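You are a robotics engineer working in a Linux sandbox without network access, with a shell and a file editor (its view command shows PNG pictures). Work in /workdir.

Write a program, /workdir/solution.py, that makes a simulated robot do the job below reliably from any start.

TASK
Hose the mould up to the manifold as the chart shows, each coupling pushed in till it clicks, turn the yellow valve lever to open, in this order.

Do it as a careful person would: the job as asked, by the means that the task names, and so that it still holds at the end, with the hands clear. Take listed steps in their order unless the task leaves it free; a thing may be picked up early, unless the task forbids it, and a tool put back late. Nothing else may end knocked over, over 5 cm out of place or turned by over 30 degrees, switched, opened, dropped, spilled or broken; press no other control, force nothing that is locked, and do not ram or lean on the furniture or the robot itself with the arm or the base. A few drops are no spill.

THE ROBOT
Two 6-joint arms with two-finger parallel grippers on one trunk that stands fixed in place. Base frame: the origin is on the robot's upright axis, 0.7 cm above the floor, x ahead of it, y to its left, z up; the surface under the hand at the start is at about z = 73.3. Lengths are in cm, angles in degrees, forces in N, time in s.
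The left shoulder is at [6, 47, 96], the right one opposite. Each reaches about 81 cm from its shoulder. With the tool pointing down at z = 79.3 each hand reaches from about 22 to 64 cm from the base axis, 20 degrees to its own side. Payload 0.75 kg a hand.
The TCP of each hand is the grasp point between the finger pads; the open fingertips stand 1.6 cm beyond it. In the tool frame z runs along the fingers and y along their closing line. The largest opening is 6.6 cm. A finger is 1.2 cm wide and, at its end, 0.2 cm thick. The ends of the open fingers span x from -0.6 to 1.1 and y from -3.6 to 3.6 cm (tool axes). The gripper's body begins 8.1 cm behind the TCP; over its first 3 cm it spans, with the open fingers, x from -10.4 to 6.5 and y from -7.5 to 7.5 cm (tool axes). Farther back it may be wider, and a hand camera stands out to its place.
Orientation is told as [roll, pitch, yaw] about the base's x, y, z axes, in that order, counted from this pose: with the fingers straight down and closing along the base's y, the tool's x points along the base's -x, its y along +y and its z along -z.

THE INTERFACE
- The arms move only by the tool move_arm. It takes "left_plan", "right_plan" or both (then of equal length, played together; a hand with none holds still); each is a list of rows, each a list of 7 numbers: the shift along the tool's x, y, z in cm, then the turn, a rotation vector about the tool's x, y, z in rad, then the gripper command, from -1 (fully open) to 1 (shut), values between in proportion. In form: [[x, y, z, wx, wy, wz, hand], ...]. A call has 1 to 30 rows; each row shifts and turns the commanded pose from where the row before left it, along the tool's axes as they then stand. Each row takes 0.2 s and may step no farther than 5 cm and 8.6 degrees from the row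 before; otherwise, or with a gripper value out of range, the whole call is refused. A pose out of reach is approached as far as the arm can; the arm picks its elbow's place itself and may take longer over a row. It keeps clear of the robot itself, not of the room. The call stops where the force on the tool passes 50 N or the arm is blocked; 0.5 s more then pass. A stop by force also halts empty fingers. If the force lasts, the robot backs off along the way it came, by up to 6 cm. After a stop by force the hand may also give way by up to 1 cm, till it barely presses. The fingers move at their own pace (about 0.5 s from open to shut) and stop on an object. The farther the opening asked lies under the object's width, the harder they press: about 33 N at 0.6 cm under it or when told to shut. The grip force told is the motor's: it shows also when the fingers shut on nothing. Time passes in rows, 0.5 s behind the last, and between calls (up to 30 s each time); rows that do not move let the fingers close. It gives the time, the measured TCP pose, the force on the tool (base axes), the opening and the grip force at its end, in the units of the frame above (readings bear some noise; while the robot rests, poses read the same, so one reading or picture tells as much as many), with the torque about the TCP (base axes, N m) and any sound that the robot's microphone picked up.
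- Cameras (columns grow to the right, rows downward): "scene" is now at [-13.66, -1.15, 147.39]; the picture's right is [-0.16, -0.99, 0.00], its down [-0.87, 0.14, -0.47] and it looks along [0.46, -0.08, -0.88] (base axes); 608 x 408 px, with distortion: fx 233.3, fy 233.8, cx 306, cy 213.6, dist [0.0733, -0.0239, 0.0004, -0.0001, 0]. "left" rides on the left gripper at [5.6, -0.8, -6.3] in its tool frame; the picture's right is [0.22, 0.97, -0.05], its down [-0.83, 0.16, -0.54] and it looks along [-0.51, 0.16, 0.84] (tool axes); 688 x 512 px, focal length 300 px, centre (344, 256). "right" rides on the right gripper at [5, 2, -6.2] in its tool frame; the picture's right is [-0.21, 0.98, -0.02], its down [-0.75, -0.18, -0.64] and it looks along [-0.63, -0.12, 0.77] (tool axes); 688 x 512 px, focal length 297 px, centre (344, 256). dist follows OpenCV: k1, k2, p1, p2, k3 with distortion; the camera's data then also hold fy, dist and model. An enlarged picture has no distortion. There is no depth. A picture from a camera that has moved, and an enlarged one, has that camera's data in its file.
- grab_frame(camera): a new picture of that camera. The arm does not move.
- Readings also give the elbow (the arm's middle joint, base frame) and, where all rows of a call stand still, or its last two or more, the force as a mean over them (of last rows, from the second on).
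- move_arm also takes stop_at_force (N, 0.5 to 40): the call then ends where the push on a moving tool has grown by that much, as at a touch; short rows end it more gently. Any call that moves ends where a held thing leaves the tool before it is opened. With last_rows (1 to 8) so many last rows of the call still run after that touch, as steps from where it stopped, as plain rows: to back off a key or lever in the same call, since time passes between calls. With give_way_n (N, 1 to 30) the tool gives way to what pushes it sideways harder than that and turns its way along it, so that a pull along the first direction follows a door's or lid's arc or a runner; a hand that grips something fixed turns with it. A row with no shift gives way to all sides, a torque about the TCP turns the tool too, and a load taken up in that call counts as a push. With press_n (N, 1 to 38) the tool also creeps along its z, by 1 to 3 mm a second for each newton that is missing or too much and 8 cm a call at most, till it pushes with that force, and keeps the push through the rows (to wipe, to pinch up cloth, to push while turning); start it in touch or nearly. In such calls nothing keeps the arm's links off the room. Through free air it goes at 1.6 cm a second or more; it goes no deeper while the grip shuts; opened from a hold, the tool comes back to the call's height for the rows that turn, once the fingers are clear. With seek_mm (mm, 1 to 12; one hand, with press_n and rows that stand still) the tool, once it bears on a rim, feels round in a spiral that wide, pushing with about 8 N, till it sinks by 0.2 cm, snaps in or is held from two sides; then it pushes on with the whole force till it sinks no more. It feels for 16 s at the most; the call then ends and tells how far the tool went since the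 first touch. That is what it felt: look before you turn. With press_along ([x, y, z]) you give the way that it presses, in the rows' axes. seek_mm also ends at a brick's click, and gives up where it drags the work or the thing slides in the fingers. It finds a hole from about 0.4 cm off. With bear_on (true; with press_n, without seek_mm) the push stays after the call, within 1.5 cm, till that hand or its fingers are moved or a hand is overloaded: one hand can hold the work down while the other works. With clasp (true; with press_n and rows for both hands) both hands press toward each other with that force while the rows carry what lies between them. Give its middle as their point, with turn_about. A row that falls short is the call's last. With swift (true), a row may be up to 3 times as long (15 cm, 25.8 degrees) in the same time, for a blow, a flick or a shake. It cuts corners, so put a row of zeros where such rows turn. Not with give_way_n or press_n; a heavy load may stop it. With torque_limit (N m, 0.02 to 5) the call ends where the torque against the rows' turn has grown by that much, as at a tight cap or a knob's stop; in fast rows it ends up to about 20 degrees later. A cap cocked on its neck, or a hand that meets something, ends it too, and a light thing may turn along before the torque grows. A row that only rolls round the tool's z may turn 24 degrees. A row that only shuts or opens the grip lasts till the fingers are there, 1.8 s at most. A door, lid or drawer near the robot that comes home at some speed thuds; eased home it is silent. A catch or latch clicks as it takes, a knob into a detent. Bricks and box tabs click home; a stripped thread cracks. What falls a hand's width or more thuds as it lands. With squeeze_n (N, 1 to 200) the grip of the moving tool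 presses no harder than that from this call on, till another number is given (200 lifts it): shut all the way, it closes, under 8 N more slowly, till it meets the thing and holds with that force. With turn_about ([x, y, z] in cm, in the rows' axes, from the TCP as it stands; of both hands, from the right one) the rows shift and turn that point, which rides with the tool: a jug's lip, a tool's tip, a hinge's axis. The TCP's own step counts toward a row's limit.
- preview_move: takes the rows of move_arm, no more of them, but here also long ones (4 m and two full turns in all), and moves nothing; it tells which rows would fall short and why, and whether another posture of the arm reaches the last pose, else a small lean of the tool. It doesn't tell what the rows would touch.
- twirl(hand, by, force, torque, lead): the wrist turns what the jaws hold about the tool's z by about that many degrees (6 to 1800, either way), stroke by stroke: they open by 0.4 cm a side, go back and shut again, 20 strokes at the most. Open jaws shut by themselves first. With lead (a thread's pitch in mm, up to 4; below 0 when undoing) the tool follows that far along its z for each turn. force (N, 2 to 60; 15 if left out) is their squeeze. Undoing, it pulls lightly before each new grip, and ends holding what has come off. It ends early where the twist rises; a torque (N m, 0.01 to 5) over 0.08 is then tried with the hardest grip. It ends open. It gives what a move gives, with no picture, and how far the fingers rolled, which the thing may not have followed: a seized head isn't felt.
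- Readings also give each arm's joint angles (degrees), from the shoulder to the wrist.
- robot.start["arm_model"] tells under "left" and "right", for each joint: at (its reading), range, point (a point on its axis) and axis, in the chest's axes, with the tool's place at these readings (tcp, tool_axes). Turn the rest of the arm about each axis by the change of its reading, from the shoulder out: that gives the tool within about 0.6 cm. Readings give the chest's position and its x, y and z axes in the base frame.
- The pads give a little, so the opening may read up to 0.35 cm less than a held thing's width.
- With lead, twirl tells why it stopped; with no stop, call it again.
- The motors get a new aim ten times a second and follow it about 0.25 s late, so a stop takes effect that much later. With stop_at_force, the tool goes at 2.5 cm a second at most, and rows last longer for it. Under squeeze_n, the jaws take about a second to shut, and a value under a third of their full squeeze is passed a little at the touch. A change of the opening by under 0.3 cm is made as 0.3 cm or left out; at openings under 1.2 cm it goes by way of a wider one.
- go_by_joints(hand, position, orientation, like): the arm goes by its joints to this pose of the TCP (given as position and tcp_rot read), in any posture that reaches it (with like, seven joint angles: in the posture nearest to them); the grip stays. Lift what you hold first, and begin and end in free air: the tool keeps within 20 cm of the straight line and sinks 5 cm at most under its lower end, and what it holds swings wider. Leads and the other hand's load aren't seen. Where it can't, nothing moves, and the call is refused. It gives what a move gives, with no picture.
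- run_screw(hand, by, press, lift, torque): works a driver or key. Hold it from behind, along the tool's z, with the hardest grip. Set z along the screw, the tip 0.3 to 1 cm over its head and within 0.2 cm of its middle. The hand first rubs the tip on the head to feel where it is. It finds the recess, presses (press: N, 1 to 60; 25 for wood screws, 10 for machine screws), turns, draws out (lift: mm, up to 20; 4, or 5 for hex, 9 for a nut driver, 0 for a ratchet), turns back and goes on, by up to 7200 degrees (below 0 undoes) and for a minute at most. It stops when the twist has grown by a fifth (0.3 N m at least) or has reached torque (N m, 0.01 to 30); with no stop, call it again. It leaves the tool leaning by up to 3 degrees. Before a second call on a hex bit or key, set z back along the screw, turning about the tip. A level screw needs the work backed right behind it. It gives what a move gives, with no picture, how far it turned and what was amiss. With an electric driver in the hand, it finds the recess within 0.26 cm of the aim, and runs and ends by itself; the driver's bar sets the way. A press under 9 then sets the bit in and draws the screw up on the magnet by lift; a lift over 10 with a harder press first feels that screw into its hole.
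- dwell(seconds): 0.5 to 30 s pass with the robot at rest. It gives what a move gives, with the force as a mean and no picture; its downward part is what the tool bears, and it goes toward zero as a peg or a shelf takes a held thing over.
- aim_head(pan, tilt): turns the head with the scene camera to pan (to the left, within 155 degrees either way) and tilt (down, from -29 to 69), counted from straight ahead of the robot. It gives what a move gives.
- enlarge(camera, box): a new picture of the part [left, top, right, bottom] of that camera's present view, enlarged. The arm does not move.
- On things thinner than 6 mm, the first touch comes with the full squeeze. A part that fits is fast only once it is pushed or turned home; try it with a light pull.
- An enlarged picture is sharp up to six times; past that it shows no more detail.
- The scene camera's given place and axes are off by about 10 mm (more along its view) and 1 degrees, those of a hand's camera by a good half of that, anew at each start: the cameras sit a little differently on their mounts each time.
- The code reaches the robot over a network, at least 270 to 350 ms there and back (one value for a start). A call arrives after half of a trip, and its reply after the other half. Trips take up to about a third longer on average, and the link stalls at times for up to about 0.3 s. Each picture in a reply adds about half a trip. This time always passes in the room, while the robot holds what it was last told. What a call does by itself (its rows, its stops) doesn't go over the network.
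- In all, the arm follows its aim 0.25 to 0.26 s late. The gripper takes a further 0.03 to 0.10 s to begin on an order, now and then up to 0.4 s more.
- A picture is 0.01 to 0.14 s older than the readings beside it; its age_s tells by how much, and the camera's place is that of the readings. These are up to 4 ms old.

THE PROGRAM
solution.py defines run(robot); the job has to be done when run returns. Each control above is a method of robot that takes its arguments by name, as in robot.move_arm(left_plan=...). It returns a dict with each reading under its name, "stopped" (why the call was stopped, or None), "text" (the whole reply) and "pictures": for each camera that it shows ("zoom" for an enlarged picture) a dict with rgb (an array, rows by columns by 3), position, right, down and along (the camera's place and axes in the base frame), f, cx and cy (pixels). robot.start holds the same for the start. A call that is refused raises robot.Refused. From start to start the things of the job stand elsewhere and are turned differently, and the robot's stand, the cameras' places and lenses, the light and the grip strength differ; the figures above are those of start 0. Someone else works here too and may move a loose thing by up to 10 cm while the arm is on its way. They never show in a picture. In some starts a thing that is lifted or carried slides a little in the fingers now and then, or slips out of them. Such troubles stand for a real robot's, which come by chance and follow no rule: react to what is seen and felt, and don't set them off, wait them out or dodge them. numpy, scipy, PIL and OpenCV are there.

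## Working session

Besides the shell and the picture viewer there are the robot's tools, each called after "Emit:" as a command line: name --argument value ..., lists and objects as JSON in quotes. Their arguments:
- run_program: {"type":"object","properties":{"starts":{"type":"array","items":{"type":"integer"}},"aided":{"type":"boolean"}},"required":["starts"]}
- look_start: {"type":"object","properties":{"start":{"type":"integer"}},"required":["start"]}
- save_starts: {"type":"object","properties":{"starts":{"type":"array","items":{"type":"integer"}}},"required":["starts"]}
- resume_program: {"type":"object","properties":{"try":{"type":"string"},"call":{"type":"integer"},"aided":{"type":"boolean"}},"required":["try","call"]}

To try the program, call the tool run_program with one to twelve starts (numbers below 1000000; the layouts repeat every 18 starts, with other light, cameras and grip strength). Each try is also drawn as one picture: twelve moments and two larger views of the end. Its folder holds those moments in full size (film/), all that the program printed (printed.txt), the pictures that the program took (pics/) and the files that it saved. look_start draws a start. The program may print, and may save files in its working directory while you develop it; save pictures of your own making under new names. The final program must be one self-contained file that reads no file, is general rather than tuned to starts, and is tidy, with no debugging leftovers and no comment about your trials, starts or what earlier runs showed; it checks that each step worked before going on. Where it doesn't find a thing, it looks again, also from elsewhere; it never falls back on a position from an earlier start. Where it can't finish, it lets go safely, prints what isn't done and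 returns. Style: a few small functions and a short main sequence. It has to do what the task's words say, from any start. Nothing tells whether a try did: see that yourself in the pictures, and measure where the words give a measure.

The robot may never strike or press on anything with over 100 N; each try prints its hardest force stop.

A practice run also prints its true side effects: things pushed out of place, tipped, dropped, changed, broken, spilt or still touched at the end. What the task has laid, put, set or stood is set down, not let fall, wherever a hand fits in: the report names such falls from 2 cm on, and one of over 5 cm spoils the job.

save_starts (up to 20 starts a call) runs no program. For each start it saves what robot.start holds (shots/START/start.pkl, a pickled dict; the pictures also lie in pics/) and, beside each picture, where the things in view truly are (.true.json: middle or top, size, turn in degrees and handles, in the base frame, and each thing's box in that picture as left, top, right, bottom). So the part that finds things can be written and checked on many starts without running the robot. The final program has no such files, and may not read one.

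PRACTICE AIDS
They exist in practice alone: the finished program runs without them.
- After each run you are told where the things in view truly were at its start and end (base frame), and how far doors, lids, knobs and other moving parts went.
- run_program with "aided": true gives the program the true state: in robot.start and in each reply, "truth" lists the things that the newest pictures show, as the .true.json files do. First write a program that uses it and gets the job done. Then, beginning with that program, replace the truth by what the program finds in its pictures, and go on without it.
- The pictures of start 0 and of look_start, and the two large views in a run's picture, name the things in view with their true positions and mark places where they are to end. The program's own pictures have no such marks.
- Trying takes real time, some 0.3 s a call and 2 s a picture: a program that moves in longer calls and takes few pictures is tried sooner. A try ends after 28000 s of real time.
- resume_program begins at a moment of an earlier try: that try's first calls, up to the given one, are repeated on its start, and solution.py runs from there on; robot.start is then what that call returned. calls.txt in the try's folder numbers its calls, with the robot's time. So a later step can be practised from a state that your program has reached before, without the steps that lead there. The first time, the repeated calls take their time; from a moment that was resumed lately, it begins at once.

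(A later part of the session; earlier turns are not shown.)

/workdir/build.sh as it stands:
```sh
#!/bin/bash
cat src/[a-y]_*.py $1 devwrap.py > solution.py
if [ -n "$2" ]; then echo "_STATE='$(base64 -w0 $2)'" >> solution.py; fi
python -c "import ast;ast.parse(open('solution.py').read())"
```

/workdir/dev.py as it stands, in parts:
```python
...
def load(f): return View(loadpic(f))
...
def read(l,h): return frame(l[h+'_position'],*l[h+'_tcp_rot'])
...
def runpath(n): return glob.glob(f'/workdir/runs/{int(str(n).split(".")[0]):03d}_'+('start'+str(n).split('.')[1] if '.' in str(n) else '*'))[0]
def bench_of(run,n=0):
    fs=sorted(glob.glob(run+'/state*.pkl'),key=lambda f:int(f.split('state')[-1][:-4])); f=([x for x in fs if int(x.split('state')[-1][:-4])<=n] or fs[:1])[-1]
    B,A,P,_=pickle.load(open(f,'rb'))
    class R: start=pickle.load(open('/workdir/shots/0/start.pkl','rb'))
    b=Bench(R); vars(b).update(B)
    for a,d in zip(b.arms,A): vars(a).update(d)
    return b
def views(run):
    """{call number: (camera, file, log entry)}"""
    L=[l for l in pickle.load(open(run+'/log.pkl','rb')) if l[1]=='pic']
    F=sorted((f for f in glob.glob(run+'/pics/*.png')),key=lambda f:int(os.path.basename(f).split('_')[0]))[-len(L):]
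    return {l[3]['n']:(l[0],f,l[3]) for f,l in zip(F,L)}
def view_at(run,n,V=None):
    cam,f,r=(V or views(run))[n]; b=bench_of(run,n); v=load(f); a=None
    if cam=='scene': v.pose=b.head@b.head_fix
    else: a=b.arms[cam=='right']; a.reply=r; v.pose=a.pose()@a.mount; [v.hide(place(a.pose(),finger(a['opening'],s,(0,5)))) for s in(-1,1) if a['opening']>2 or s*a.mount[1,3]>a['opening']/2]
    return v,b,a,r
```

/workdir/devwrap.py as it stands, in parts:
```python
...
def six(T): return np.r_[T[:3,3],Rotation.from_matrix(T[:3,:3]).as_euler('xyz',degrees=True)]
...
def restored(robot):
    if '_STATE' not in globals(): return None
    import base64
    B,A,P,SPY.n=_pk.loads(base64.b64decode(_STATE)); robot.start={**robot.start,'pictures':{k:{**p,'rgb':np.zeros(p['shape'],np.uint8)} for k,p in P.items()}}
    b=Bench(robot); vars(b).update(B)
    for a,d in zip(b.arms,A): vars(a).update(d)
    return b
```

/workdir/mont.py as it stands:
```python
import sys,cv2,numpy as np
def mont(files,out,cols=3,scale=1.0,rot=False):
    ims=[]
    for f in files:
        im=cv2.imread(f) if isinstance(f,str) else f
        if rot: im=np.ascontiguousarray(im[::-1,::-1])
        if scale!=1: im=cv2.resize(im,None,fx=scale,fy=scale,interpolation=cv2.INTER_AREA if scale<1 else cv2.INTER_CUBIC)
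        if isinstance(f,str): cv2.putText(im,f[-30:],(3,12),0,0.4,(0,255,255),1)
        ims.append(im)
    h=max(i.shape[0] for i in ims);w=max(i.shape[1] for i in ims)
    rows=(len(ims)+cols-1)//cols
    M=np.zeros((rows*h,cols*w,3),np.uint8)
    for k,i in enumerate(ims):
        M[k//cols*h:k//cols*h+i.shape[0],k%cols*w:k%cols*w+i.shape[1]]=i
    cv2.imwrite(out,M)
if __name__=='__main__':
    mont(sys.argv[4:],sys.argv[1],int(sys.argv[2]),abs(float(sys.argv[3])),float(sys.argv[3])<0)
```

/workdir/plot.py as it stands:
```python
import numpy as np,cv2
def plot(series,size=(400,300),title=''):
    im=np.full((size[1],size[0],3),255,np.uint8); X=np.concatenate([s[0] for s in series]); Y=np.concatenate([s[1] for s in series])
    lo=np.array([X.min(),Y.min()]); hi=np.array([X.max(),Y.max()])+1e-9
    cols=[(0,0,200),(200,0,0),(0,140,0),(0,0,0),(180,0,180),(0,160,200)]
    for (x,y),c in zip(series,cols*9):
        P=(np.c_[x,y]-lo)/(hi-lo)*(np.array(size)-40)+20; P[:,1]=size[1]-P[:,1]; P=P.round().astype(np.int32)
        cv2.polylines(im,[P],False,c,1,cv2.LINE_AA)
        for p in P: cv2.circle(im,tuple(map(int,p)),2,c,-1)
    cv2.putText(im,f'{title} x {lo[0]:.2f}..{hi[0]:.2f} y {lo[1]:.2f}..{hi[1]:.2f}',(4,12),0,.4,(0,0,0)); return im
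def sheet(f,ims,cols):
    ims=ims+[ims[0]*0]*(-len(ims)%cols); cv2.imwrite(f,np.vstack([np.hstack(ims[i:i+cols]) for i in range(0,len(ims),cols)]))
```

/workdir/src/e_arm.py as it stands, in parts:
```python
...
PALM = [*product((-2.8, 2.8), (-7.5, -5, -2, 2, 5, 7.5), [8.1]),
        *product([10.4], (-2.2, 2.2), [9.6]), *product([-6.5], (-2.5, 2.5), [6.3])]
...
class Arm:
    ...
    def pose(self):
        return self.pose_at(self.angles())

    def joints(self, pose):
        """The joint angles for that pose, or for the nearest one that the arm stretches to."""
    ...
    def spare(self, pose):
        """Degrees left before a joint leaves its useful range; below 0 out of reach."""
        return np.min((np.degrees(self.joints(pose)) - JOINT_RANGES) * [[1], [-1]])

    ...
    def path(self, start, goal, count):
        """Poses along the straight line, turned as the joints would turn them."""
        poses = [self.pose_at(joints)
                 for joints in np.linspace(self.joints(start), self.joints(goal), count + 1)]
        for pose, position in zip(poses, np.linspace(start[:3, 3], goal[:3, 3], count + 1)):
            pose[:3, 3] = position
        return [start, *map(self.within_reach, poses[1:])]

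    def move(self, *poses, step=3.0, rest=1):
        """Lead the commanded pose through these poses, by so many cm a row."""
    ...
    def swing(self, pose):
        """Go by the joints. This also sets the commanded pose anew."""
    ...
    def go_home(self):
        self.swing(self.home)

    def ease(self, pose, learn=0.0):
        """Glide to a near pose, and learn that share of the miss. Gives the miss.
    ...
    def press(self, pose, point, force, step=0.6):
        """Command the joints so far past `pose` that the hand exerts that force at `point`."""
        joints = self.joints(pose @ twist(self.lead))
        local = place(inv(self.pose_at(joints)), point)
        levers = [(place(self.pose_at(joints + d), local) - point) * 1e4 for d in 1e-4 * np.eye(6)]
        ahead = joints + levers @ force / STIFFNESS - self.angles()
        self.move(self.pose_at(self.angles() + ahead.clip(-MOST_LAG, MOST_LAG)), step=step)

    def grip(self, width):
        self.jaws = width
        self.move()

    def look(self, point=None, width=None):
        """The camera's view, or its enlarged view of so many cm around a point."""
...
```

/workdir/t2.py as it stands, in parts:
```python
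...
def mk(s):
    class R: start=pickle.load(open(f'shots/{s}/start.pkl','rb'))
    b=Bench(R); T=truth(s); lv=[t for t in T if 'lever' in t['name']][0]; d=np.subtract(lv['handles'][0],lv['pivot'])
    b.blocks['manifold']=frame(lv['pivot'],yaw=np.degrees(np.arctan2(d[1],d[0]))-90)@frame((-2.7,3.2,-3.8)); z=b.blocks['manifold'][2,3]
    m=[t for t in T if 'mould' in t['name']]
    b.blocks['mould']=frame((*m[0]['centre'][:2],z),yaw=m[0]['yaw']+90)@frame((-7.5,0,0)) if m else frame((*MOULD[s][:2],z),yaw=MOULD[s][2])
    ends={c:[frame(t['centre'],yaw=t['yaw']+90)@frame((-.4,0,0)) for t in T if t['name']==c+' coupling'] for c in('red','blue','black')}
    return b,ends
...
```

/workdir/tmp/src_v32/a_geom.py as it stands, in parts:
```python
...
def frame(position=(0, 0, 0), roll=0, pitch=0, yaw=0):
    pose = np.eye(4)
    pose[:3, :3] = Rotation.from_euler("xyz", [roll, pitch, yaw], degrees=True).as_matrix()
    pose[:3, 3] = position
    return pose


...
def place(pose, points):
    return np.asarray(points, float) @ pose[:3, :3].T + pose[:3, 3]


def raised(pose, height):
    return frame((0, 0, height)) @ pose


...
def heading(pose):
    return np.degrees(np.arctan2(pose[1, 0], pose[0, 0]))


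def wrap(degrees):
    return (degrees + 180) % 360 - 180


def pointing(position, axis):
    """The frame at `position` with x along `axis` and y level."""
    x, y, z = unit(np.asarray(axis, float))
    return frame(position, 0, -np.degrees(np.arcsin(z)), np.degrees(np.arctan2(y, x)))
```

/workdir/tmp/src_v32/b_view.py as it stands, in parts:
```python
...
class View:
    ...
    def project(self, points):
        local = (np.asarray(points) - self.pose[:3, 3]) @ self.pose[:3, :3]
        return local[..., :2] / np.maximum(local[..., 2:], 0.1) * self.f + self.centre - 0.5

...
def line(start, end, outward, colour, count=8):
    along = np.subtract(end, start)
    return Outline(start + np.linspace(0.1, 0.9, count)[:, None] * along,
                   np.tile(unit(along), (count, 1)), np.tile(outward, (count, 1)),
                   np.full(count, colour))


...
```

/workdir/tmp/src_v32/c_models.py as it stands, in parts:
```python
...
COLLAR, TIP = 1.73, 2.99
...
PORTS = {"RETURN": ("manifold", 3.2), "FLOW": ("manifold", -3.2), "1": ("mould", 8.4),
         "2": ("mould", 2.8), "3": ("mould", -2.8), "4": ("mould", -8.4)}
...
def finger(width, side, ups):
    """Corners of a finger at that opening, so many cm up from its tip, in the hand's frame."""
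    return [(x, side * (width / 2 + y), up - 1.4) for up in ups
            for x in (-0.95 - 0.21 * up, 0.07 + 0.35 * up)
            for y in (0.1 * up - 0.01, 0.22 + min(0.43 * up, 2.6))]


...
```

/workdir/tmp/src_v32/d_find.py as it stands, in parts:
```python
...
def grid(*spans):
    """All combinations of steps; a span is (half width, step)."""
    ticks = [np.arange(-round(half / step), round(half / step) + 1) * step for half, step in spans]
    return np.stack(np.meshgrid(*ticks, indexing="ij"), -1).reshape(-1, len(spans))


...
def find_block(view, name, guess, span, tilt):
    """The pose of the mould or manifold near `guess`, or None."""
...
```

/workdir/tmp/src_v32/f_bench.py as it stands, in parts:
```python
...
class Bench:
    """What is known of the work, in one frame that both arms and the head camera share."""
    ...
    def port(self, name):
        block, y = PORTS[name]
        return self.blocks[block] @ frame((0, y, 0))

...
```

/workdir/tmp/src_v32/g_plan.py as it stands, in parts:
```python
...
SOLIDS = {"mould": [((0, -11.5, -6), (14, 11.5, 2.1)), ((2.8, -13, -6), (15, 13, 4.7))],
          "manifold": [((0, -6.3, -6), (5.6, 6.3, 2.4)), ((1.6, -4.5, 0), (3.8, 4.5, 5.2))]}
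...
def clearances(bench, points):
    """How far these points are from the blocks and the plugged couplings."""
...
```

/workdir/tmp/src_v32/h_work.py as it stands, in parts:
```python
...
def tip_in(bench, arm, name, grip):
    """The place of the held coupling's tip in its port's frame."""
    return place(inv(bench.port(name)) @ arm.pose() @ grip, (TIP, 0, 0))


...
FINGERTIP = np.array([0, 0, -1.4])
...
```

```bash
cd /workdir && cat > m6.py <<'E'


def run(robot):
    bench=restored(robot); L,R=bench.arms; M=bench.blocks['mould']; Q=M[:3,:3]
    def inplane(a,tip): return frame(tip,0,-85 if a is L else -26,heading(pointing(tip,tip-a.shoulder)))@frame(yaw=-90*(a is L))@frame(-FINGERTIP)
    PL,PR=inplane(L,place(M,(5.8,11.7,3.5))),inplane(R,place(M,(0,10.2,1)))
    def got(a): return -Q.T@a['wrist_force']
    def show(a): return f"{place(inv(M)@a.pose(),FINGERTIP).round(1)} {got(a).round().astype(int)} {round(norm(got(a)))} {(a.reply['stopped'] or '')[28:50]}"
    L.grip(6); L.swing(raised(PL@frame((0,0,6)),14))
    L.lead=np.zeros(6); L.move(PL@frame((0,0,6))); L.ease(PL@frame((0,0,3)),learn=1); L.ease(PL); L.grip(0); print(show(L),L['opening'])
    R.jaws=0; R.lead=np.zeros(6); back=lambda d: frame(-d*Q[:,0])@PR
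    R.move(raised(back(5),14),back(5)); R.ease(back(2),learn=1); R.ease(back(0)); print(show(R))
    start=place(R.pose(),FINGERTIP); F={L:np.zeros(3),R:np.zeros(3)}; want={L:np.array([12,12,38]),R:np.array([38,11,13])}
    for i in range(22):
        for a in (L,R):
            tip=place(a.pose(),FINGERTIP); e=want[a]-got(a)
            if a is R and i<1: e=e*(1,0,0)
            F[a]+=.5*e*min(1,24/norm(e))
            try: a.press(inplane(a,tip),tip,Q@F[a],step=.4)
            except Stopped: F[a]*=.5
        print(show(L),F[L].round().astype(int),'|',show(R),F[R].round().astype(int))
        if L['opening']<1 or norm(tip-start)>5: break
    for a in (L,R):
        with suppress(Stopped): a.move(a.pose(),step=.6)
    L.grip(6)
    for a in (L,R):
        with suppress(Stopped): p=a.pose()@frame((0,0,5)); a.move(p,raised(p,14),step=1.5)
        a.go_home()
    p=find_block(bench.look(M[:3,3],45),'mould',M,3,1); print('seen',p is not None and six(inv(M)@p))
E
./build.sh m6.py runs/016_start11/state46.pkl
```

```text
(no output)
```

Emit:
resume_program --try "016_start11" --call 46 --aided true

```text
start 11: the program ran to its end; ended at 170 s after 41 calls; force stops 2, the hardest at 50 N; side effects: none; picture: runs/038_start11/film.png
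truly, at the start (base frame, cm): black hose middle [30.3, 22.7, 73.9]; black coupling middle [39.9, 18.4, 74.2], turned -143.0 degrees; black coupling middle [35.8, 12.9, 74.2], turned -126.0 degrees; red hose middle [29.0, 0.3, 73.8]; red coupling middle [40.1, 3.8, 74.2], turned -132.0 degrees; red coupling middle [39.3, -9.5, 74.2], turned -86.0 degrees; blue hose middle [30.1, -21.9, 73.9]; blue coupling middle [40.3, -22.3, 74.2], turned -141.0 degrees; blue coupling middle [36.8, -34.4, 74.2], turned -130.0 degrees; yellow valve lever middle [54.2, 12.1, 83.3], turned to 0.0 degrees (shut 0.0, open 90.0); steel mould middle [59.5, -13.5, 78.6], turned -47.0 degrees
truly, at the end (base frame, cm): black hose middle [30.3, 22.7, 73.9]; black coupling middle [39.9, 18.4, 74.2], turned -143.0 degrees; black coupling middle [35.8, 12.9, 74.2], turned -126.0 degrees; red hose middle [26.3, 0.1, 73.8]; red coupling middle [35.8, 6.9, 74.2], turned -116.0 degrees; red coupling middle [39.3, -9.5, 74.2], turned -89.0 degrees; blue hose middle [30.1, -21.9, 73.9]; blue coupling middle [40.3, -22.3, 74.2], turned -141.0 degrees; blue coupling middle [36.8, -34.4, 74.2], turned -130.0 degrees; yellow valve lever middle [54.3, 12.1, 83.3], turned to 0.2 degrees (shut 0.0, open 90.0)
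truly, parts that move: yellow valve lever turns from 0 (shut) to 90 (open) degrees: 0 at the start, 0 to 0.2 on the way, 0.2 at the end
[ 5.9 11.8  2.9] [ 0 -4 -3] 5  2.29
[-0.2 10.1  0.6] [17  0 -2] 17 
[ 5.9 11.8  2.8] [ 3 -8  1] 9  [ 3  4 11] | [-0.2 10.1  0.6] [17 -1 -5] 18  [10  0  0]
[ 6.  11.7  2.8] [ 6 -9  9] 14  [ 6 10 21] | [-0.  11.7  0.7] [22  1 -1] 22  [19  5  7]
[ 6.  11.7  2.8] [ 6 -8 18] 20  [ 8 17 31] | [-0.  11.7  0.7] [34  9  5] 35  [27 10 14]
[ 6.  11.7  2.8] [ 7 -7 23] 25  [10 25 39] | [ 0.  11.7  0.7] [46 10  9] 48  [29 11 18]
[ 6.  11.8  2.7] [11  3 32] 34  [12 34 46] | [ 0.  11.7  0.7] [39 12  8] 41  [25 11 20]
[ 6.1 11.8  2.8] [11 -5 31] 33  [13 39 49] | [ 0.1 11.8  0.8] [38 10 11] 41  [25 11 23]
[ 6.1 11.8  2.7] [11  1 35] 36  [14 47 53] | [ 0.1 11.8  0.8] [45 12 13] 48  [25 12 24]
[ 6.1 11.8  2.7] [13  6 36] 39  [14 53 55] | [ 0.1 11.8  0.8] [36 11 10] 39  [21 11 24]
[ 6.3 11.8  2.7] [11  3 36] 38  [14 56 55] | [ 0.3 12.1  1. ] [31 10 14] 36  [22 11 25]
[ 6.3 11.8  2.8] [14 16 40] 45  [15 60 56] | [ 0.8 12.8  1.5] [-4  0  0] 4 ): the force on the to [13  6 13]
[ 6.3 11.8  2.9] [-1 -1 -2] 3  [13 59 56] | [ 3.3 15.9  4.8] [0 1 6] 6  [24  9 16]
[ 6.3 11.8  2.9] [ 0 -6  0] 6  [17 62 66] | [ 4.  20.1  7.2] [6 0 4] 7  [35 12 18]
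seen [ 0.25 -0.02 -0.18 -0.13 -0.11 -0.77]
```

```bash
cd /workdir && python - <<'E'
s=open('m6.py').read()
s=s.replace("want={L:np.array([12,12,38]),R:np.array([38,11,13])}","want={L:np.array([13,5,44]),R:np.array([41,8,7])}")
s=s.replace("if a is R and i<1: e=e*(1,0,0)","if a is R and i<4: e=e*(1,0,0)")
s=s.replace("F[a]+=.5*e*min(1,24/norm(e))","F[a]+=(.6 if norm(e)>10 else .3)*e*min(1,24/norm(e))")
s=s.replace("        print(show(L),F[L].round().astype(int),'|',show(R),F[R].round().astype(int))","        if i>2: print(show(L),'|',show(R),round(F[R][0]))")
open('m6.py','w').write(s)
E
./build.sh m6.py runs/016_start11/state46.pkl
```

```text
(no output)
```

Emit:
resume_program --try "016_start11" --call 46 --aided true

```text
start 11: the program crashed; ended at 147 s after 28 calls; force stops 2, the hardest at 58 N; side effects: wt red hose a is still touched; picture: runs/039_start11/film.png
truly, at the start (base frame, cm): black hose middle [30.3, 22.7, 73.9]; black coupling middle [39.9, 18.4, 74.2], turned -143.0 degrees; black coupling middle [35.8, 12.9, 74.2], turned -126.0 degrees; red hose middle [29.0, 0.3, 73.8]; red coupling middle [40.1, 3.8, 74.2], turned -132.0 degrees; red coupling middle [39.3, -9.5, 74.2], turned -86.0 degrees; blue hose middle [30.1, -21.9, 73.9]; blue coupling middle [40.3, -22.3, 74.2], turned -141.0 degrees; blue coupling middle [36.8, -34.4, 74.2], turned -130.0 degrees; yellow valve lever middle [54.2, 12.1, 83.3], turned to 0.0 degrees (shut 0.0, open 90.0); steel mould middle [59.5, -13.5, 78.6], turned -47.0 degrees
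truly, at the end (base frame, cm): black hose middle [30.3, 22.7, 73.9]; black coupling middle [39.9, 18.4, 74.2], turned -143.0 degrees; black coupling middle [35.8, 12.9, 74.2], turned -126.0 degrees; red hose middle [28.7, 0.1, 74.6]; red coupling middle [39.4, 3.7, 74.5], turned -144.0 degrees; red coupling middle [39.3, -9.5, 74.2], turned -87.0 degrees; blue hose middle [30.1, -21.9, 73.9]; blue coupling middle [40.3, -22.3, 74.2], turned -141.0 degrees; blue coupling middle [36.8, -34.4, 74.2], turned -130.0 degrees; yellow valve lever middle [54.2, 12.1, 83.3], turned to 0.0 degrees (shut 0.0, open 90.0); steel mould middle [59.6, -13.3, 78.6], turned -47.0 degrees; hose chart middle [76.6, 29.9, 86.4], turned -68.0 degrees
truly, parts that move: yellow valve lever turns from 0 (shut) to 90 (open) degrees: 0 at the start, 0 to 0 on the way, 0 at the end
[ 5.9 11.7  2.9] [ 0 -5 -2] 6  2.29
[-0.2 10.1  0.7] [16 -1 -2] 17 
[ 6.  11.7  2.7] [12 -5 35] 37  | [-0.1  9.8  0.7] [41  0 -5] 41  34
[ 6.  11.7  2.7] [11 -4 37] 39  | [ 0.2 11.8  0.9] [39  1  4] 40  34
[ 6.3 11.7  2.7] [ 10 -16  37] 41  | [ 0.3 12.2  1. ] [ 0 -1 -2] 2 ): the force on the to 17
[ 6.3 11.7  2.9] [ 1  0 -2] 2  | [ 3.2 14.4  4. ] [-1 -1  5] 5  31
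[ 6.3 11.8  2.9] [ 0 -1  0] 1  | [ 4.1 16.9  6.3] [20  3  2] 20  45
Traceback (most recent call last):
  File "solution.py", line 1414, in run
    try: _run(SPY)
         ~~~~^^^^^
  File "solution.py", line 1390, in run
    L.grip(6)
    ~~~~~~^^^
  File "solution.py", line 651, in grip
    self.move()
    ~~~~~~~~~^^
  File "solution.py", line 617, in move
    raise Stopped(f"the {self.side} arm was stopped")
<run_path>.Stopped: the left arm was stopped
```

```bash
cd /workdir && rm -f tmp/m.png; cat > t21.py <<'E'
from dev import *
from plot import sheet
run=runpath('34.11'); V=views(run); ims=[]
BOX=[((0,-6.3,-5.5),(5.6,6.3,2.1)),((1.6,-4.3,2.1),(3.8,-2.1,5)),((1.9,-4,4),(3.5,4.3,4.9))]
for n in (14,18,20,34):
    v,b,a,r=view_at(run,n,V); P=find_block(v,'manifold',b.blocks['manifold'],3,6); s=3
    im=cv2.resize((255*np.clip(v.rgb[...,::-1]/255,0,1)**.8).astype(np.uint8),None,fx=s,fy=s,interpolation=cv2.INTER_CUBIC)
    for lo,hi in BOX:
        C=np.array(list(product(*zip(lo,hi))),float); p=(v.project(place(P,C))+.5)*s
        for i,j in combinations(range(8),2):
            if (C[i]!=C[j]).sum()==1: cv2.line(im,tuple(map(int,p[i])),tuple(map(int,p[j])),(0,255,0),1)
    c=(v.project(place(P,(2.7,0,1)))+.5)*s
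    ims.append(cv2.getRectSubPix(im,(760,560),tuple(map(float,c)))[::-1,::-1])
sheet('tmp/m.png',[cv2.resize(i,None,fx=.75,fy=.75,interpolation=cv2.INTER_AREA) for i in ims],2)
E
python t21.py
```

```text
(no output)
```

View /workdir/tmp/m.png

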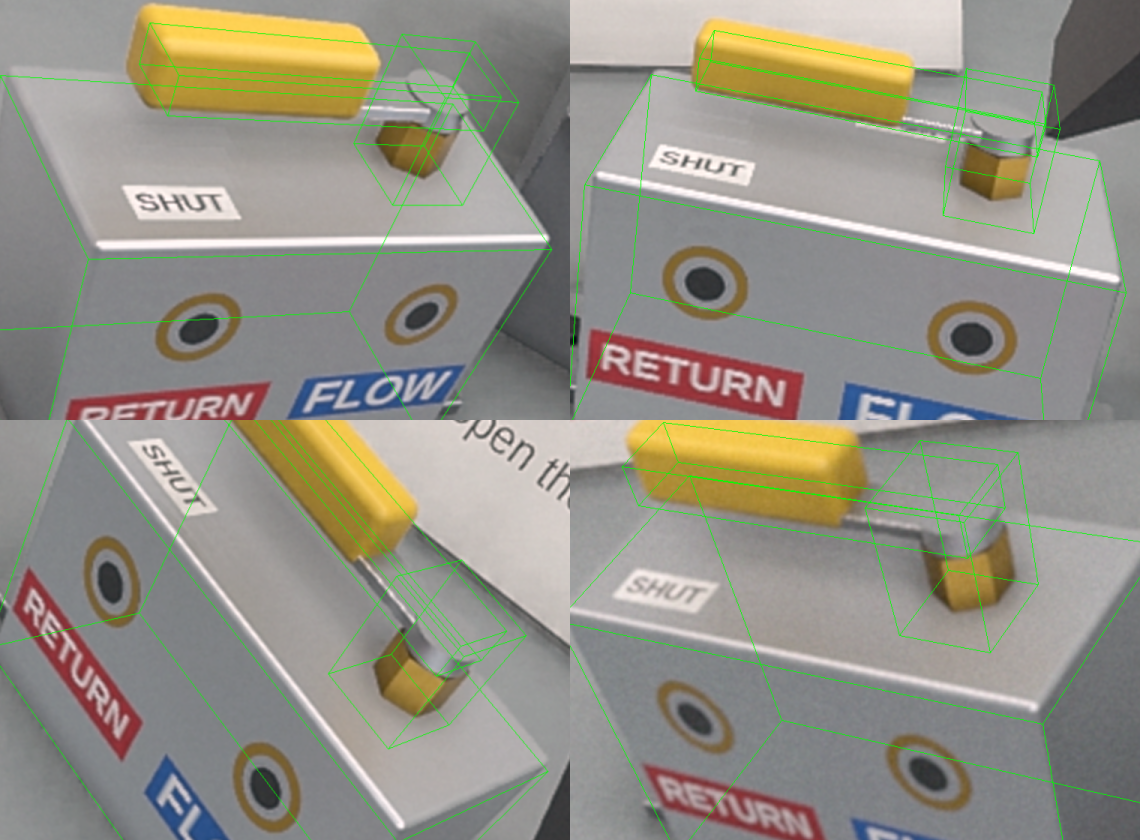

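```bash
cd /workdir && cat > t22.py <<'E'
from t2 import *
SOLIDS['manifold']=[((0,-6.2,-6),(5.5,6.2,2.25)),((1.9,-4,0),(3.5,0,4.15)),((2,-1.1,0),(3.4,4.5,5.3))]
CAM=grid((.9,.9),(.9,.9),(.95,.95))-(0,0,.95)
def mount(s):
    class R: start=pickle.load(open(f'shots/{s}/start.pkl','rb'))
    return Bench(R).arms[0].given_mount
for s in (17,8):
  b,E=mk(s); a=b.arms[0]
  print(s,'corner',place(inv(b.port('1'))@b.blocks['manifold'],(5.5,-6.2,0)))
  for ms in (0,1,8,17):
    pts=np.r_[finger(1.8,1,range(8))+finger(1.8,-1,range(8))+PALM[:-2],place(mount(ms),CAM)]
    for back in (TIP+3,TIP+1.5,COLLAR+.4):
        o=[]
        for tilt,roll,dx in product(range(20,46,2),range(-24,25,3),(0,.5)):
            g=frame((-0.4,0,-0.85),pitch=tilt)@frame((dx,0,0))
            P=[b.port('1')@frame((-k,0,0),roll)@inv(g) for k in (COLLAR,(COLLAR+back)/2,back)]
            w=norm(place(P[0],(0,0,a.links[2]))-a.shoulder)
            if w<60: o.append((round(min(clearances(b,place(p,pts)).min() for p in P),2),tilt,roll,dx,round(w,1)))
        print('  ',ms,round(back-TIP,1),[max(x for x in o if x[3]==dx) for dx in (0,.5)])
E
python t22.py | sed 's/np.float64//g'
```

```text
17 corner [-6.98 -0.01  0.  ]
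   0 3.0 [((0.0), 44, 24, 0, (59.2)), ((0.0), 44, 24, 0.5, (58.7))]
   0 1.5 [((0.15), 30, -9, 0, (59.9)), ((0.0), 44, 24, 0.5, (58.7))]
   0 -0.9 [((0.25), 30, -9, 0, (59.9)), ((0.55), 30, -3, 0.5, (60.0))]
   1 3.0 [((0.0), 44, 24, 0, (59.2)), ((0.0), 44, 24, 0.5, (58.7))]
   1 1.5 [((0.34), 28, -18, 0, (59.8)), ((0.06), 26, -21, 0.5, (59.7))]
   1 -0.9 [((0.97), 30, -12, 0, (59.6)), ((1.21), 28, -12, 0.5, (59.8))]
   8 3.0 [((0.0), 44, 24, 0, (59.2)), ((0.0), 44, 24, 0.5, (58.7))]
   8 1.5 [((0.19), 30, -9, 0, (59.9)), ((0.01), 34, 9, 0.5, (60.0))]
   8 -0.9 [((0.56), 32, -3, 0, (59.8)), ((0.59), 30, -3, 0.5, (60.0))]
   17 3.0 [((0.0), 44, 24, 0, (59.2)), ((0.0), 44, 24, 0.5, (58.7))]
   17 1.5 [((0.28), 30, -15, 0, (59.4)), ((0.06), 26, -21, 0.5, (59.7))]
   17 -0.9 [((0.77), 30, -9, 0, (59.9)), ((0.88), 30, -6, 0.5, (59.7))]
8 corner [-10.2   -0.51   0.  ]
   0 3.0 [((0.0), 44, 24, 0, (57.9)), ((0.0), 44, 24, 0.5, (57.5))]
   0 1.5 [((0.0), 44, 24, 0, (57.9)), ((0.0), 44, 24, 0.5, (57.5))]
   0 -0.9 [((0.0), 44, 24, 0, (57.9)), ((0.0), 44, 24, 0.5, (57.5))]
   1 3.0 [((0.0), 44, 24, 0, (57.9)), ((0.0), 44, 24, 0.5, (57.5))]
   1 1.5 [((0.0), 44, 24, 0, (57.9)), ((0.0), 44, 24, 0.5, (57.5))]
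   1 -0.9 [((0.0), 44, 24, 0, (57.9)), ((0.0), 44, 24, 0.5, (57.5))]
   8 3.0 [((0.0), 44, 24, 0, (57.9)), ((0.0), 44, 24, 0.5, (57.5))]
   8 1.5 [((0.0), 44, 24, 0, (57.9)), ((0.0), 44, 24, 0.5, (57.5))]
   8 -0.9 [((0.0), 44, 24, 0, (57.9)), ((0.0), 44, 24, 0.5, (57.5))]
   17 3.0 [((0.0), 44, 24, 0, (57.9)), ((0.0), 44, 24, 0.5, (57.5))]
   17 1.5 [((0.0), 44, 24, 0, (57.9)), ((0.0), 44, 24, 0.5, (57.5))]
   17 -0.9 [((0.0), 44, 24, 0, (57.9)), ((0.0), 44, 24, 0.5, (57.5))]
```

```bash
cd /workdir && cat > t23.py <<'E'
from t2 import *
SOLIDS['manifold']=[((0,-6.2,-6),(5.5,6.2,2.25)),((1.9,-4,0),(3.5,0,4.15)),((2,-1.1,0),(3.4,4.5,5.3))]
CAM=grid((.9,.9),(.9,.9),(.95,.95))-(0,0,.95)
for s in (17,8):
  b,E=mk(s)
  for a,flip,plugged in ((b.arms[0],180,{'FLOW'}),(b.arms[1],0,set()),(b.arms[1],0,{'2','3'})):
    b.plugged=plugged
    pts=np.r_[finger(2.6,1,range(8))+finger(2.6,-1,range(8))+PALM[:-2]+list(product((4,5.5,7,8.5,10.4),(-2.2,0,2.2),[9.6])),place(a.mount,CAM)]
    for back in (TIP+3,TIP+1.5,COLLAR+.4):
        o=[]
        for tilt,roll in product(range(20,46,2) if flip else range(-20,30,4),range(-48,49,4)):
            g=frame((-0.4,0,-0.85),pitch=tilt,yaw=flip)
            P=[b.port('1')@frame((-k,0,0),roll)@inv(g) for k in (COLLAR,(COLLAR+back)/2,back)]
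            w=max(norm(place(p,(0,0,a.links[2]))-a.shoulder) for p in P)
            if w<59.8: o.append((round(min(clearances(b,place(p,pts)).min() for p in P),2),tilt,roll,round(w,1),np.degrees(a.joints(P[0])).round().astype(int).tolist()))
        print(s,a.side,plugged,round(back-TIP,1),*sorted(o)[::-1][:2])
E
python t23.py | sed 's/np.float64//g'
```

```text
17 left {'FLOW'} 3.0 ((0.0), 42, -16, (55.5), [-43, 68, 47, -4, 20, 162]) ((0.0), 42, -20, (55.3), [-42, 68, 48, -15, 19, 170])
17 left {'FLOW'} 1.5 ((0.06), 28, -12, (59.6), [-42, 78, 21, -4, 51, 164]) ((0.03), 28, -16, (59.3), [-41, 77, 24, -10, 49, 167])
17 left {'FLOW'} -0.9 ((0.98), 30, -4, (59.7), [-45, 79, 20, 6, 52, 159]) ((0.97), 34, 8, (59.7), [-49, 79, 20, 23, 52, 152])
17 right set() 3.0 ((0.11), 8, 28, (58.6), [41, 73, 29, 3, 48, 69]) ((0.11), 4, 28, (59.1), [39, 75, 25, 8, 52, 65])
17 right set() 1.5 ((0.89), 16, 24, (59.1), [44, 75, 26, -10, 52, 80]) ((0.86), 16, 28, (57.9), [44, 71, 34, -10, 43, 81])
17 right set() -0.9 ((1.1), 20, 48, (52.6), [43, 64, 60, -44, 8, 121]) ((1.1), 20, 44, (53.4), [44, 64, 56, -29, 14, 105])
17 right {'3', '2'} 3.0 ((0.11), 8, 28, (58.6), [41, 73, 29, 3, 48, 69]) ((0.11), 4, 28, (59.1), [39, 75, 25, 8, 52, 65])
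17 right {'3', '2'} 1.5 ((0.89), 16, 24, (59.1), [44, 75, 26, -10, 52, 80]) ((0.83), 16, 28, (57.9), [44, 71, 34, -10, 43, 81])
17 right {'3', '2'} -0.9 ((1.04), 20, 24, (58.8), [45, 74, 28, -16, 51, 85]) ((0.94), 24, 24, (58.6), [47, 74, 29, -23, 50, 90])
8 left {'FLOW'} 3.0 ((0.0), 44, 44, (57.0), [-47, 77, 40, 73, 25, 148]) ((0.0), 44, 40, (57.0), [-46, 76, 39, 65, 23, 153])
8 left {'FLOW'} 1.5 ((0.0), 44, 36, (57.1), [-45, 76, 39, 56, 21, 160]) ((0.0), 44, 32, (57.2), [-45, 76, 39, 45, 21, 167])
8 left {'FLOW'} -0.9 ((0.0), 44, 48, (57.0), [-48, 78, 40, 80, 27, 143]) ((0.0), 44, 44, (57.0), [-47, 77, 40, 73, 25, 148])
8 right set() 3.0 ((0.7), 16, 48, (59.3), [46, 78, 32, -47, 35, 140]) ((0.22), 12, 44, (59.6), [45, 78, 29, -33, 36, 126])
8 right set() 1.5 ((0.71), 16, 44, (59.8), [46, 80, 25, -38, 41, 130]) ((0.7), 16, 48, (58.9), [46, 78, 32, -47, 35, 140])
8 right set() -0.9 ((1.1), 20, 48, (59.0), [48, 81, 27, -49, 40, 142]) ((1.08), 24, 48, (59.7), [49, 84, 20, -51, 46, 142])
8 right {'3', '2'} 3.0 ((0.0), 4, 40, (59.7), [42, 78, 26, -14, 37, 107]) ((0.0), 0, 40, (59.5), [41, 78, 27, -6, 35, 99])
8 right {'3', '2'} 1.5 ((0.0), 4, 40, (59.5), [42, 78, 26, -14, 37, 107]) ((0.0), 0, 40, (59.2), [41, 78, 27, -6, 35, 99])
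8 right {'3', '2'} -0.9 ((0.0), 4, 40, (59.1), [42, 78, 26, -14, 37, 107]) ((0.0), 0, 40, (58.9), [41, 78, 27, -6, 35, 99])
```

```bash
cd /workdir && cat > t22.py <<'E'
from t2 import *
SOLIDS['manifold']=[((0,-6.2,-6),(5.5,6.2,2.25)),((1.9,-4,0),(3.5,0,4.15)),((2,-1.1,0),(3.4,4.5,5.3))]
CAM=grid((.9,.9),(.9,.9),(.95,.95))-(0,0,.95)
def mount(s):
    class R: start=pickle.load(open(f'shots/{s}/start.pkl','rb'))
    return Bench(R).arms[0].given_mount
for s,port in ((17,'1'),(8,'1')):
  b,E=mk(s); a=b.arms[0]
  for ms in (0,1,8,17):
    pts=np.r_[finger(1.8,1,range(8))+finger(1.8,-1,range(8))+PALM[:-2],place(mount(ms),CAM)]; out=[]
    for dx,dz,yaws in ((0,0,[0]),(.6,0,[0]),(.6,.3,[0]),(2.2,.3,[0]),(1.8,.9,(0,15,30))):
        o=[]
        for tilt,roll,yaw in product(range(20,46,1),range(-30,25,3),yaws):
            g=frame((-0.4,0,-0.85),pitch=tilt,yaw=-yaw)@frame((dx,0,-dz))
            P=[b.port(port)@frame((-k,0,0),roll)@inv(g) for k in (COLLAR,COLLAR+.5)]
            w=norm(place(P[0],(0,0,a.links[2]))-a.shoulder)
            if w<59.9 and np.degrees(a.joints(P[0])[1])<80.3: o.append((round(min(clearances(b,place(p,pts)).min() for p in P),2),tilt,roll,yaw))
        out.append(max(o))
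    print(s,ms,*out)
for s in(17,8):
  b,E=mk(s); a=b.arms[0]; pts=np.r_[finger(2.6,1,range(8))+finger(2.6,-1,range(8))+PALM[:-2],place(a.mount,CAM)]
  for port in '234':
    out=[]
    for back in(3,1.5):
        o=[]
        for tilt,roll in product(range(22,47,6),range(-36,37,6)):
            g=frame((-0.4,0,-0.85),pitch=tilt); P=[b.port(port)@frame((-k,0,0),roll)@inv(g) for k in (COLLAR,TIP+back/2,TIP+back)]
            if a.spare(P[0])>0: o.append((round(min(clearances(b,place(p,pts)).min() for p in P),1),round(a.spare(P[0])),tilt,roll))
        out.append(max(o))
    print(s,port,*out,'R off-plane',round(heading(pointing((0,0,0),b.port(port)[:3,3]-b.arms[1].shoulder))-heading(b.port(port))))
E
python t22.py | sed 's/np.float64//g'
```

```text
17 0 ((0.39), 31, -6, 0) ((0.53), 30, -3, 0) ((0.69), 31, 0, 0) ((0.72), 23, -12, 0) ((1.11), 29, 3, 0)
17 1 ((0.97), 30, -12, 0) ((1.14), 28, -12, 0) ((1.33), 29, -9, 0) ((0.78), 22, -15, 0) ((1.26), 26, -6, 0)
17 8 ((0.56), 32, -3, 0) ((0.7), 31, 0, 0) ((0.84), 32, 3, 0) ((0.62), 25, -6, 0) ((1.11), 29, 3, 0)
17 17 ((0.79), 30, -9, 0) ((0.87), 30, -3, 0) ((1.04), 30, -3, 0) ((0.78), 22, -15, 0) ((1.23), 27, -3, 0)
8 0 ((0.0), 45, 24, 0) ((0.0), 45, 24, 0) ((0.0), 45, 24, 0) ((0.0), 45, 24, 0) ((0.9), 37, 0, 30)
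8 1 ((0.0), 45, 24, 0) ((0.0), 45, 24, 0) ((0.0), 45, 24, 0) ((0.0), 45, 24, 0) ((1.66), 39, -6, 30)
8 8 ((0.0), 45, 24, 0) ((0.0), 45, 24, 0) ((0.03), 36, 21, 0) ((0.0), 45, 24, 0) ((1.21), 36, 3, 30)
8 17 ((0.0), 45, 24, 0) ((0.0), 45, 24, 0) ((0.0), 45, 24, 0) ((0.0), 45, 24, 0) ((1.39), 38, -3, 30)
17 2 ((0.3), 1, 40, -6) ((0.4), 1, 40, -6) R off-plane 67
17 3 ((0.8), 0, 46, -18) ((0.7), 0, 46, -18) R off-plane 64Traceback (most recent call last):
  File "/workdir/t22.py", line 29, in <module>
    out.append(max(o))
               ~~~^^^
ValueError: max() iterable argument is empty
```

```bash
cd /workdir && cat > t24.py <<'E'
from dev import *
rows=[]
for run in sorted(glob.glob('runs/0*')):
    if int(run[5:8])<int(sys.argv[1]) or not os.path.exists(run+'/notes.pkl'): continue
    N=pickle.load(open(run+'/notes.pkl','rb')); S=[i for i,n in enumerate(N) if n[1]=='SNAP']; out=[]
    for a,c in zip(S,S[1:]+[len(N)]):
        P=[n for n in N[a:c] if n[1]=='push']; pl=[n for n in N[a:c] if n[1]=='PLAN']
        if not P or not pl: continue
        b=bench_of(run,N[a][0]); name,side=pl[0][3],pl[0][4]; port=b.port(name); arm=b.arms[side=='right']
        off=round(wrap(heading(pointing((0,0,0),port[:3,3]-arm.shoulder))-heading(port))); ok=any(n[1]=='heard' and 'snap' in n[2] for n in N[a:c])
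        f=-port[:3,:3].T@P[-2 if len(P)>1 else -1][4]
        out.append(f"{side[0]}{off}:F{P[-1][2]}"+('' if ok else '!')+(f"({f[0]:.0f},{f[1]:.0f})" if abs(off)>44 else ''))
    if out: print(run[5:8],run[14:],*out)
E
python t24.py 13
```

```text
Traceback (most recent call last):
  File "/workdir/t24.py", line 5, in <module>
    N=pickle.load(open(run+'/notes.pkl','rb')); S=[i for i,n in enumerate(N) if n[1]=='SNAP']; out=[]
EOFError: Ran out of input
```

```bash
cd /workdir && sed -i "s|or not os.path.exists(run+'/notes.pkl')|or not os.path.exists(run+'/notes.pkl') or not os.path.getsize(run+'/notes.pkl')|" t24.py && python t24.py 14
```

```text
015 0 l-44:F21 l-48:F18!(26,-12) r14:F21 r9:F27 r-2:F27
015 13 r51:F18(23,10) r47:F21(19,3) r11:F27 r4:F21 r-3:F24
015 2 l-42:F21 r49:F18!(20,6) r48:F6!(5,9) r42:F24! r42:F6! r38:F21 r32:F21 r27:F18
015 3 l-29:F24 l-34:F24 r35:F21 r31:F24 r26:F24 r20:F24
016 0 l-44:F24 l-48:F40(23,-7) r14:F20 r9:F24 r3:F28 r-2:F28
016 11 l-36:F28 r-4:F24
016 2 l-42:F20 r49:F20(28,12) r42:F24 r38:F24 r33:F20 r27:F32
016 4 r46:F20(23,5) r42:F16 r24:F20 r18:F20 r5:F24
016 6 l-40:F20 r51:F20(27,14) r-37:F24 r-42:F20 r-45:F20(28,-15)
021 1 r36:F24 r31:F24 l-39:F20 l-43:F28 r40:F24 r26:F24
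021 12 r58:F12(9,6) r54:F16(15,7) l-36:F16 r53:F12(11,2) r61:F16(14,7) r50:F16(14,5)
021 4 r18:F28 r11:F24 r46:F16(29,14) r42:F20 r24:F20 r5:F28
021 5 r-1:F24 r-6:F28 l-46:F24(24,-7) r51:F28(2,4) r4:F20 r-12:F28
028 0 r9:F28 r3:F24 l-44:F24 l-48:F16(19,-8) r14:F24 r-2:F28
028 13 r4:F28 r-3:F24 r52:F24(27,14) r48:F20(33,19) r12:F28 r-10:F28
028 14 r52:F16(19,11)
028 16 r50:F20(21,11) r47:F24(20,3) l-50:F24(27,-12) r44:F24 r54:F20(24,13) r42:F24
028 7 r-14:F24 r-19:F24 r47:F24(30,13) r43:F20 r-8:F20
028 9 r17:F24 r11:F24 l-37:F16! l-37:F20 r50:F16(20,10) r22:F24 r6:F24
031 13 r-3:F32 r4:F28 r52:F20(24,13) r48:F20(31,19) r12:F28 r-10:F32
031 14 r48:F20(20,7) r52:F16(14,3) l-40:F20 r53:F16(22,14) r56:F20(22,13) r44:F20
031 16 r46:F20(20,7) r51:F24(22,9) l-50:F32(25,-10) r44:F24 r54:F20(20,3) r42:F24
031 2 r33:F24 r38:F24 l-42:F20 r49:F20(27,11) r42:F20 r27:F24
031 3 r26:F24 r31:F24 l-29:F24 l-34:F24 r35:F20 r20:F24
031 7 r-19:F24 r-14:F24 r47:F28(28,12) r43:F24 r-8:F28 r-24:F24
034 10 r-28:F8! r-28:F16 r-23:F20 l-45:F20(21,-8) r47:F20(22,5) r-18:F24
034 11 r-15:F20 r-10:F28 l-36:F20 l-41:F24 r-4:F28
```

```bash
cd /workdir && cat > t25.py <<'E'
from dev import *
for run in sorted(glob.glob('runs/031_*14')+glob.glob('runs/031_*16')+glob.glob('runs/021_*12')):
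    N=pickle.load(open(run+'/notes.pkl','rb')); S=[i for i,n in enumerate(N) if n[1]=='SNAP']; L={l[3]['n']:l[3] for l in pickle.load(open(run+'/log.pkl','rb'))}
    for a,c in zip(S,S[1:]+[len(N)]):
        R=[n for n in N[a:c] if n[1]=='run']; pl=[n for n in N[a:c] if n[1]=='PLAN']; si=[n for n in N[a:c] if n[1]=='sight']
        if not R or not pl: continue
        b=bench_of(run,N[a][0]); name,side=pl[0][3],pl[0][4]; arm=b.arms[side=='right']; b.blocks[PORTS[name][0]]=si[0][3]; port=b.port(name)
        off=round(wrap(heading(pointing((0,0,0),port[:3,3]-arm.shoulder))-heading(port)))
        if abs(off)<52: continue
        o=[]
        for n in range(si[0][0],R[min(2,len(R)-1)][0]+1):
            arm.reply=L[n]; t=tip_in(b,arm,name,si[0][2]).round(1)
            if not o or norm(t-o[-1])>0: o.append(t)
        print(name[:3],off,round(norm((port[:3,3]-arm.shoulder)[:2])),*o)
E
python t25.py
```

```text
2 58 54 [-3.2  0.5 -0.2] [-3.4 -0.4 -1.3] [-1.4 -0.4 -0.8] [-2.8 -0.1 -1. ] [-0.6  0.  -0.1] [-2.9 -0.3 -1.2] [ 0.5 -0.1 -0.1]
3 54 49 [-3.5  0.7 -0.3] [-3.3 -0.3 -1.1] [-1.4 -0.4 -0.6] [-2.7 -0.1 -0.8] [-0.5  0.1 -0.1] [-2.7 -0.3 -1.1] [ 0.6  0.  -0.1]
FLO 53 64 [-3.2  0.6 -0.4] [-3.3 -0.5 -1.8] [-1.4 -0.5 -1. ] [-2.9 -0.4 -1.7] [-0.6  0.1 -0.2] [-2.9 -0.3 -1.7] [ 0.7  0.  -0.1]
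1 61 59 [-3.3  0.7 -0.5] [-3.4 -0.6 -1.9] [-1.5 -0.4 -0.9] [-2.7 -0.3 -1.4] [-0.5 -0.  -0.1] [-2.7 -0.3 -1.3] [ 0.5  0.  -0.1]
2 52 54 [-3.2  0.1 -0.3] [-3.2 -0.1 -0.6] [-1.4 -0.5 -0.8] [-2.8 -0.2 -1.2] [-0.7  0.1 -0. ] [-2.7 -0.1 -1.1] [ 0.3  0.1 -0.3]
FLO 54 64 [-2.9  0.  -0.1] [-3.2 -0.  -0.5] [-1.5 -0.5 -1.1] [-2.9 -0.3 -1.6] [-0.5 -0.  -0. ] [-2.8 -0.3 -1.5] [ 0.5  0.1 -0.2]
1 56 59 [-2.9  0.2 -0.2] [-3.  -0.3 -0.8] [-1.4 -0.5 -0.9] [-2.7 -0.3 -1.3] [-0.7  0.  -0.1] [-2.5 -0.3 -1.3] [ 0.4  0.  -0.1]
1 54 60 [-3.  -0.2 -0.2] [-3.2 -0.6 -0.8] [-1.2 -0.6 -1.1] [-3.1 -0.1 -1.3] [-0.7  0.  -0. ] [-3.  -0.2 -1.3] [ 0.4  0.  -0. ]
```

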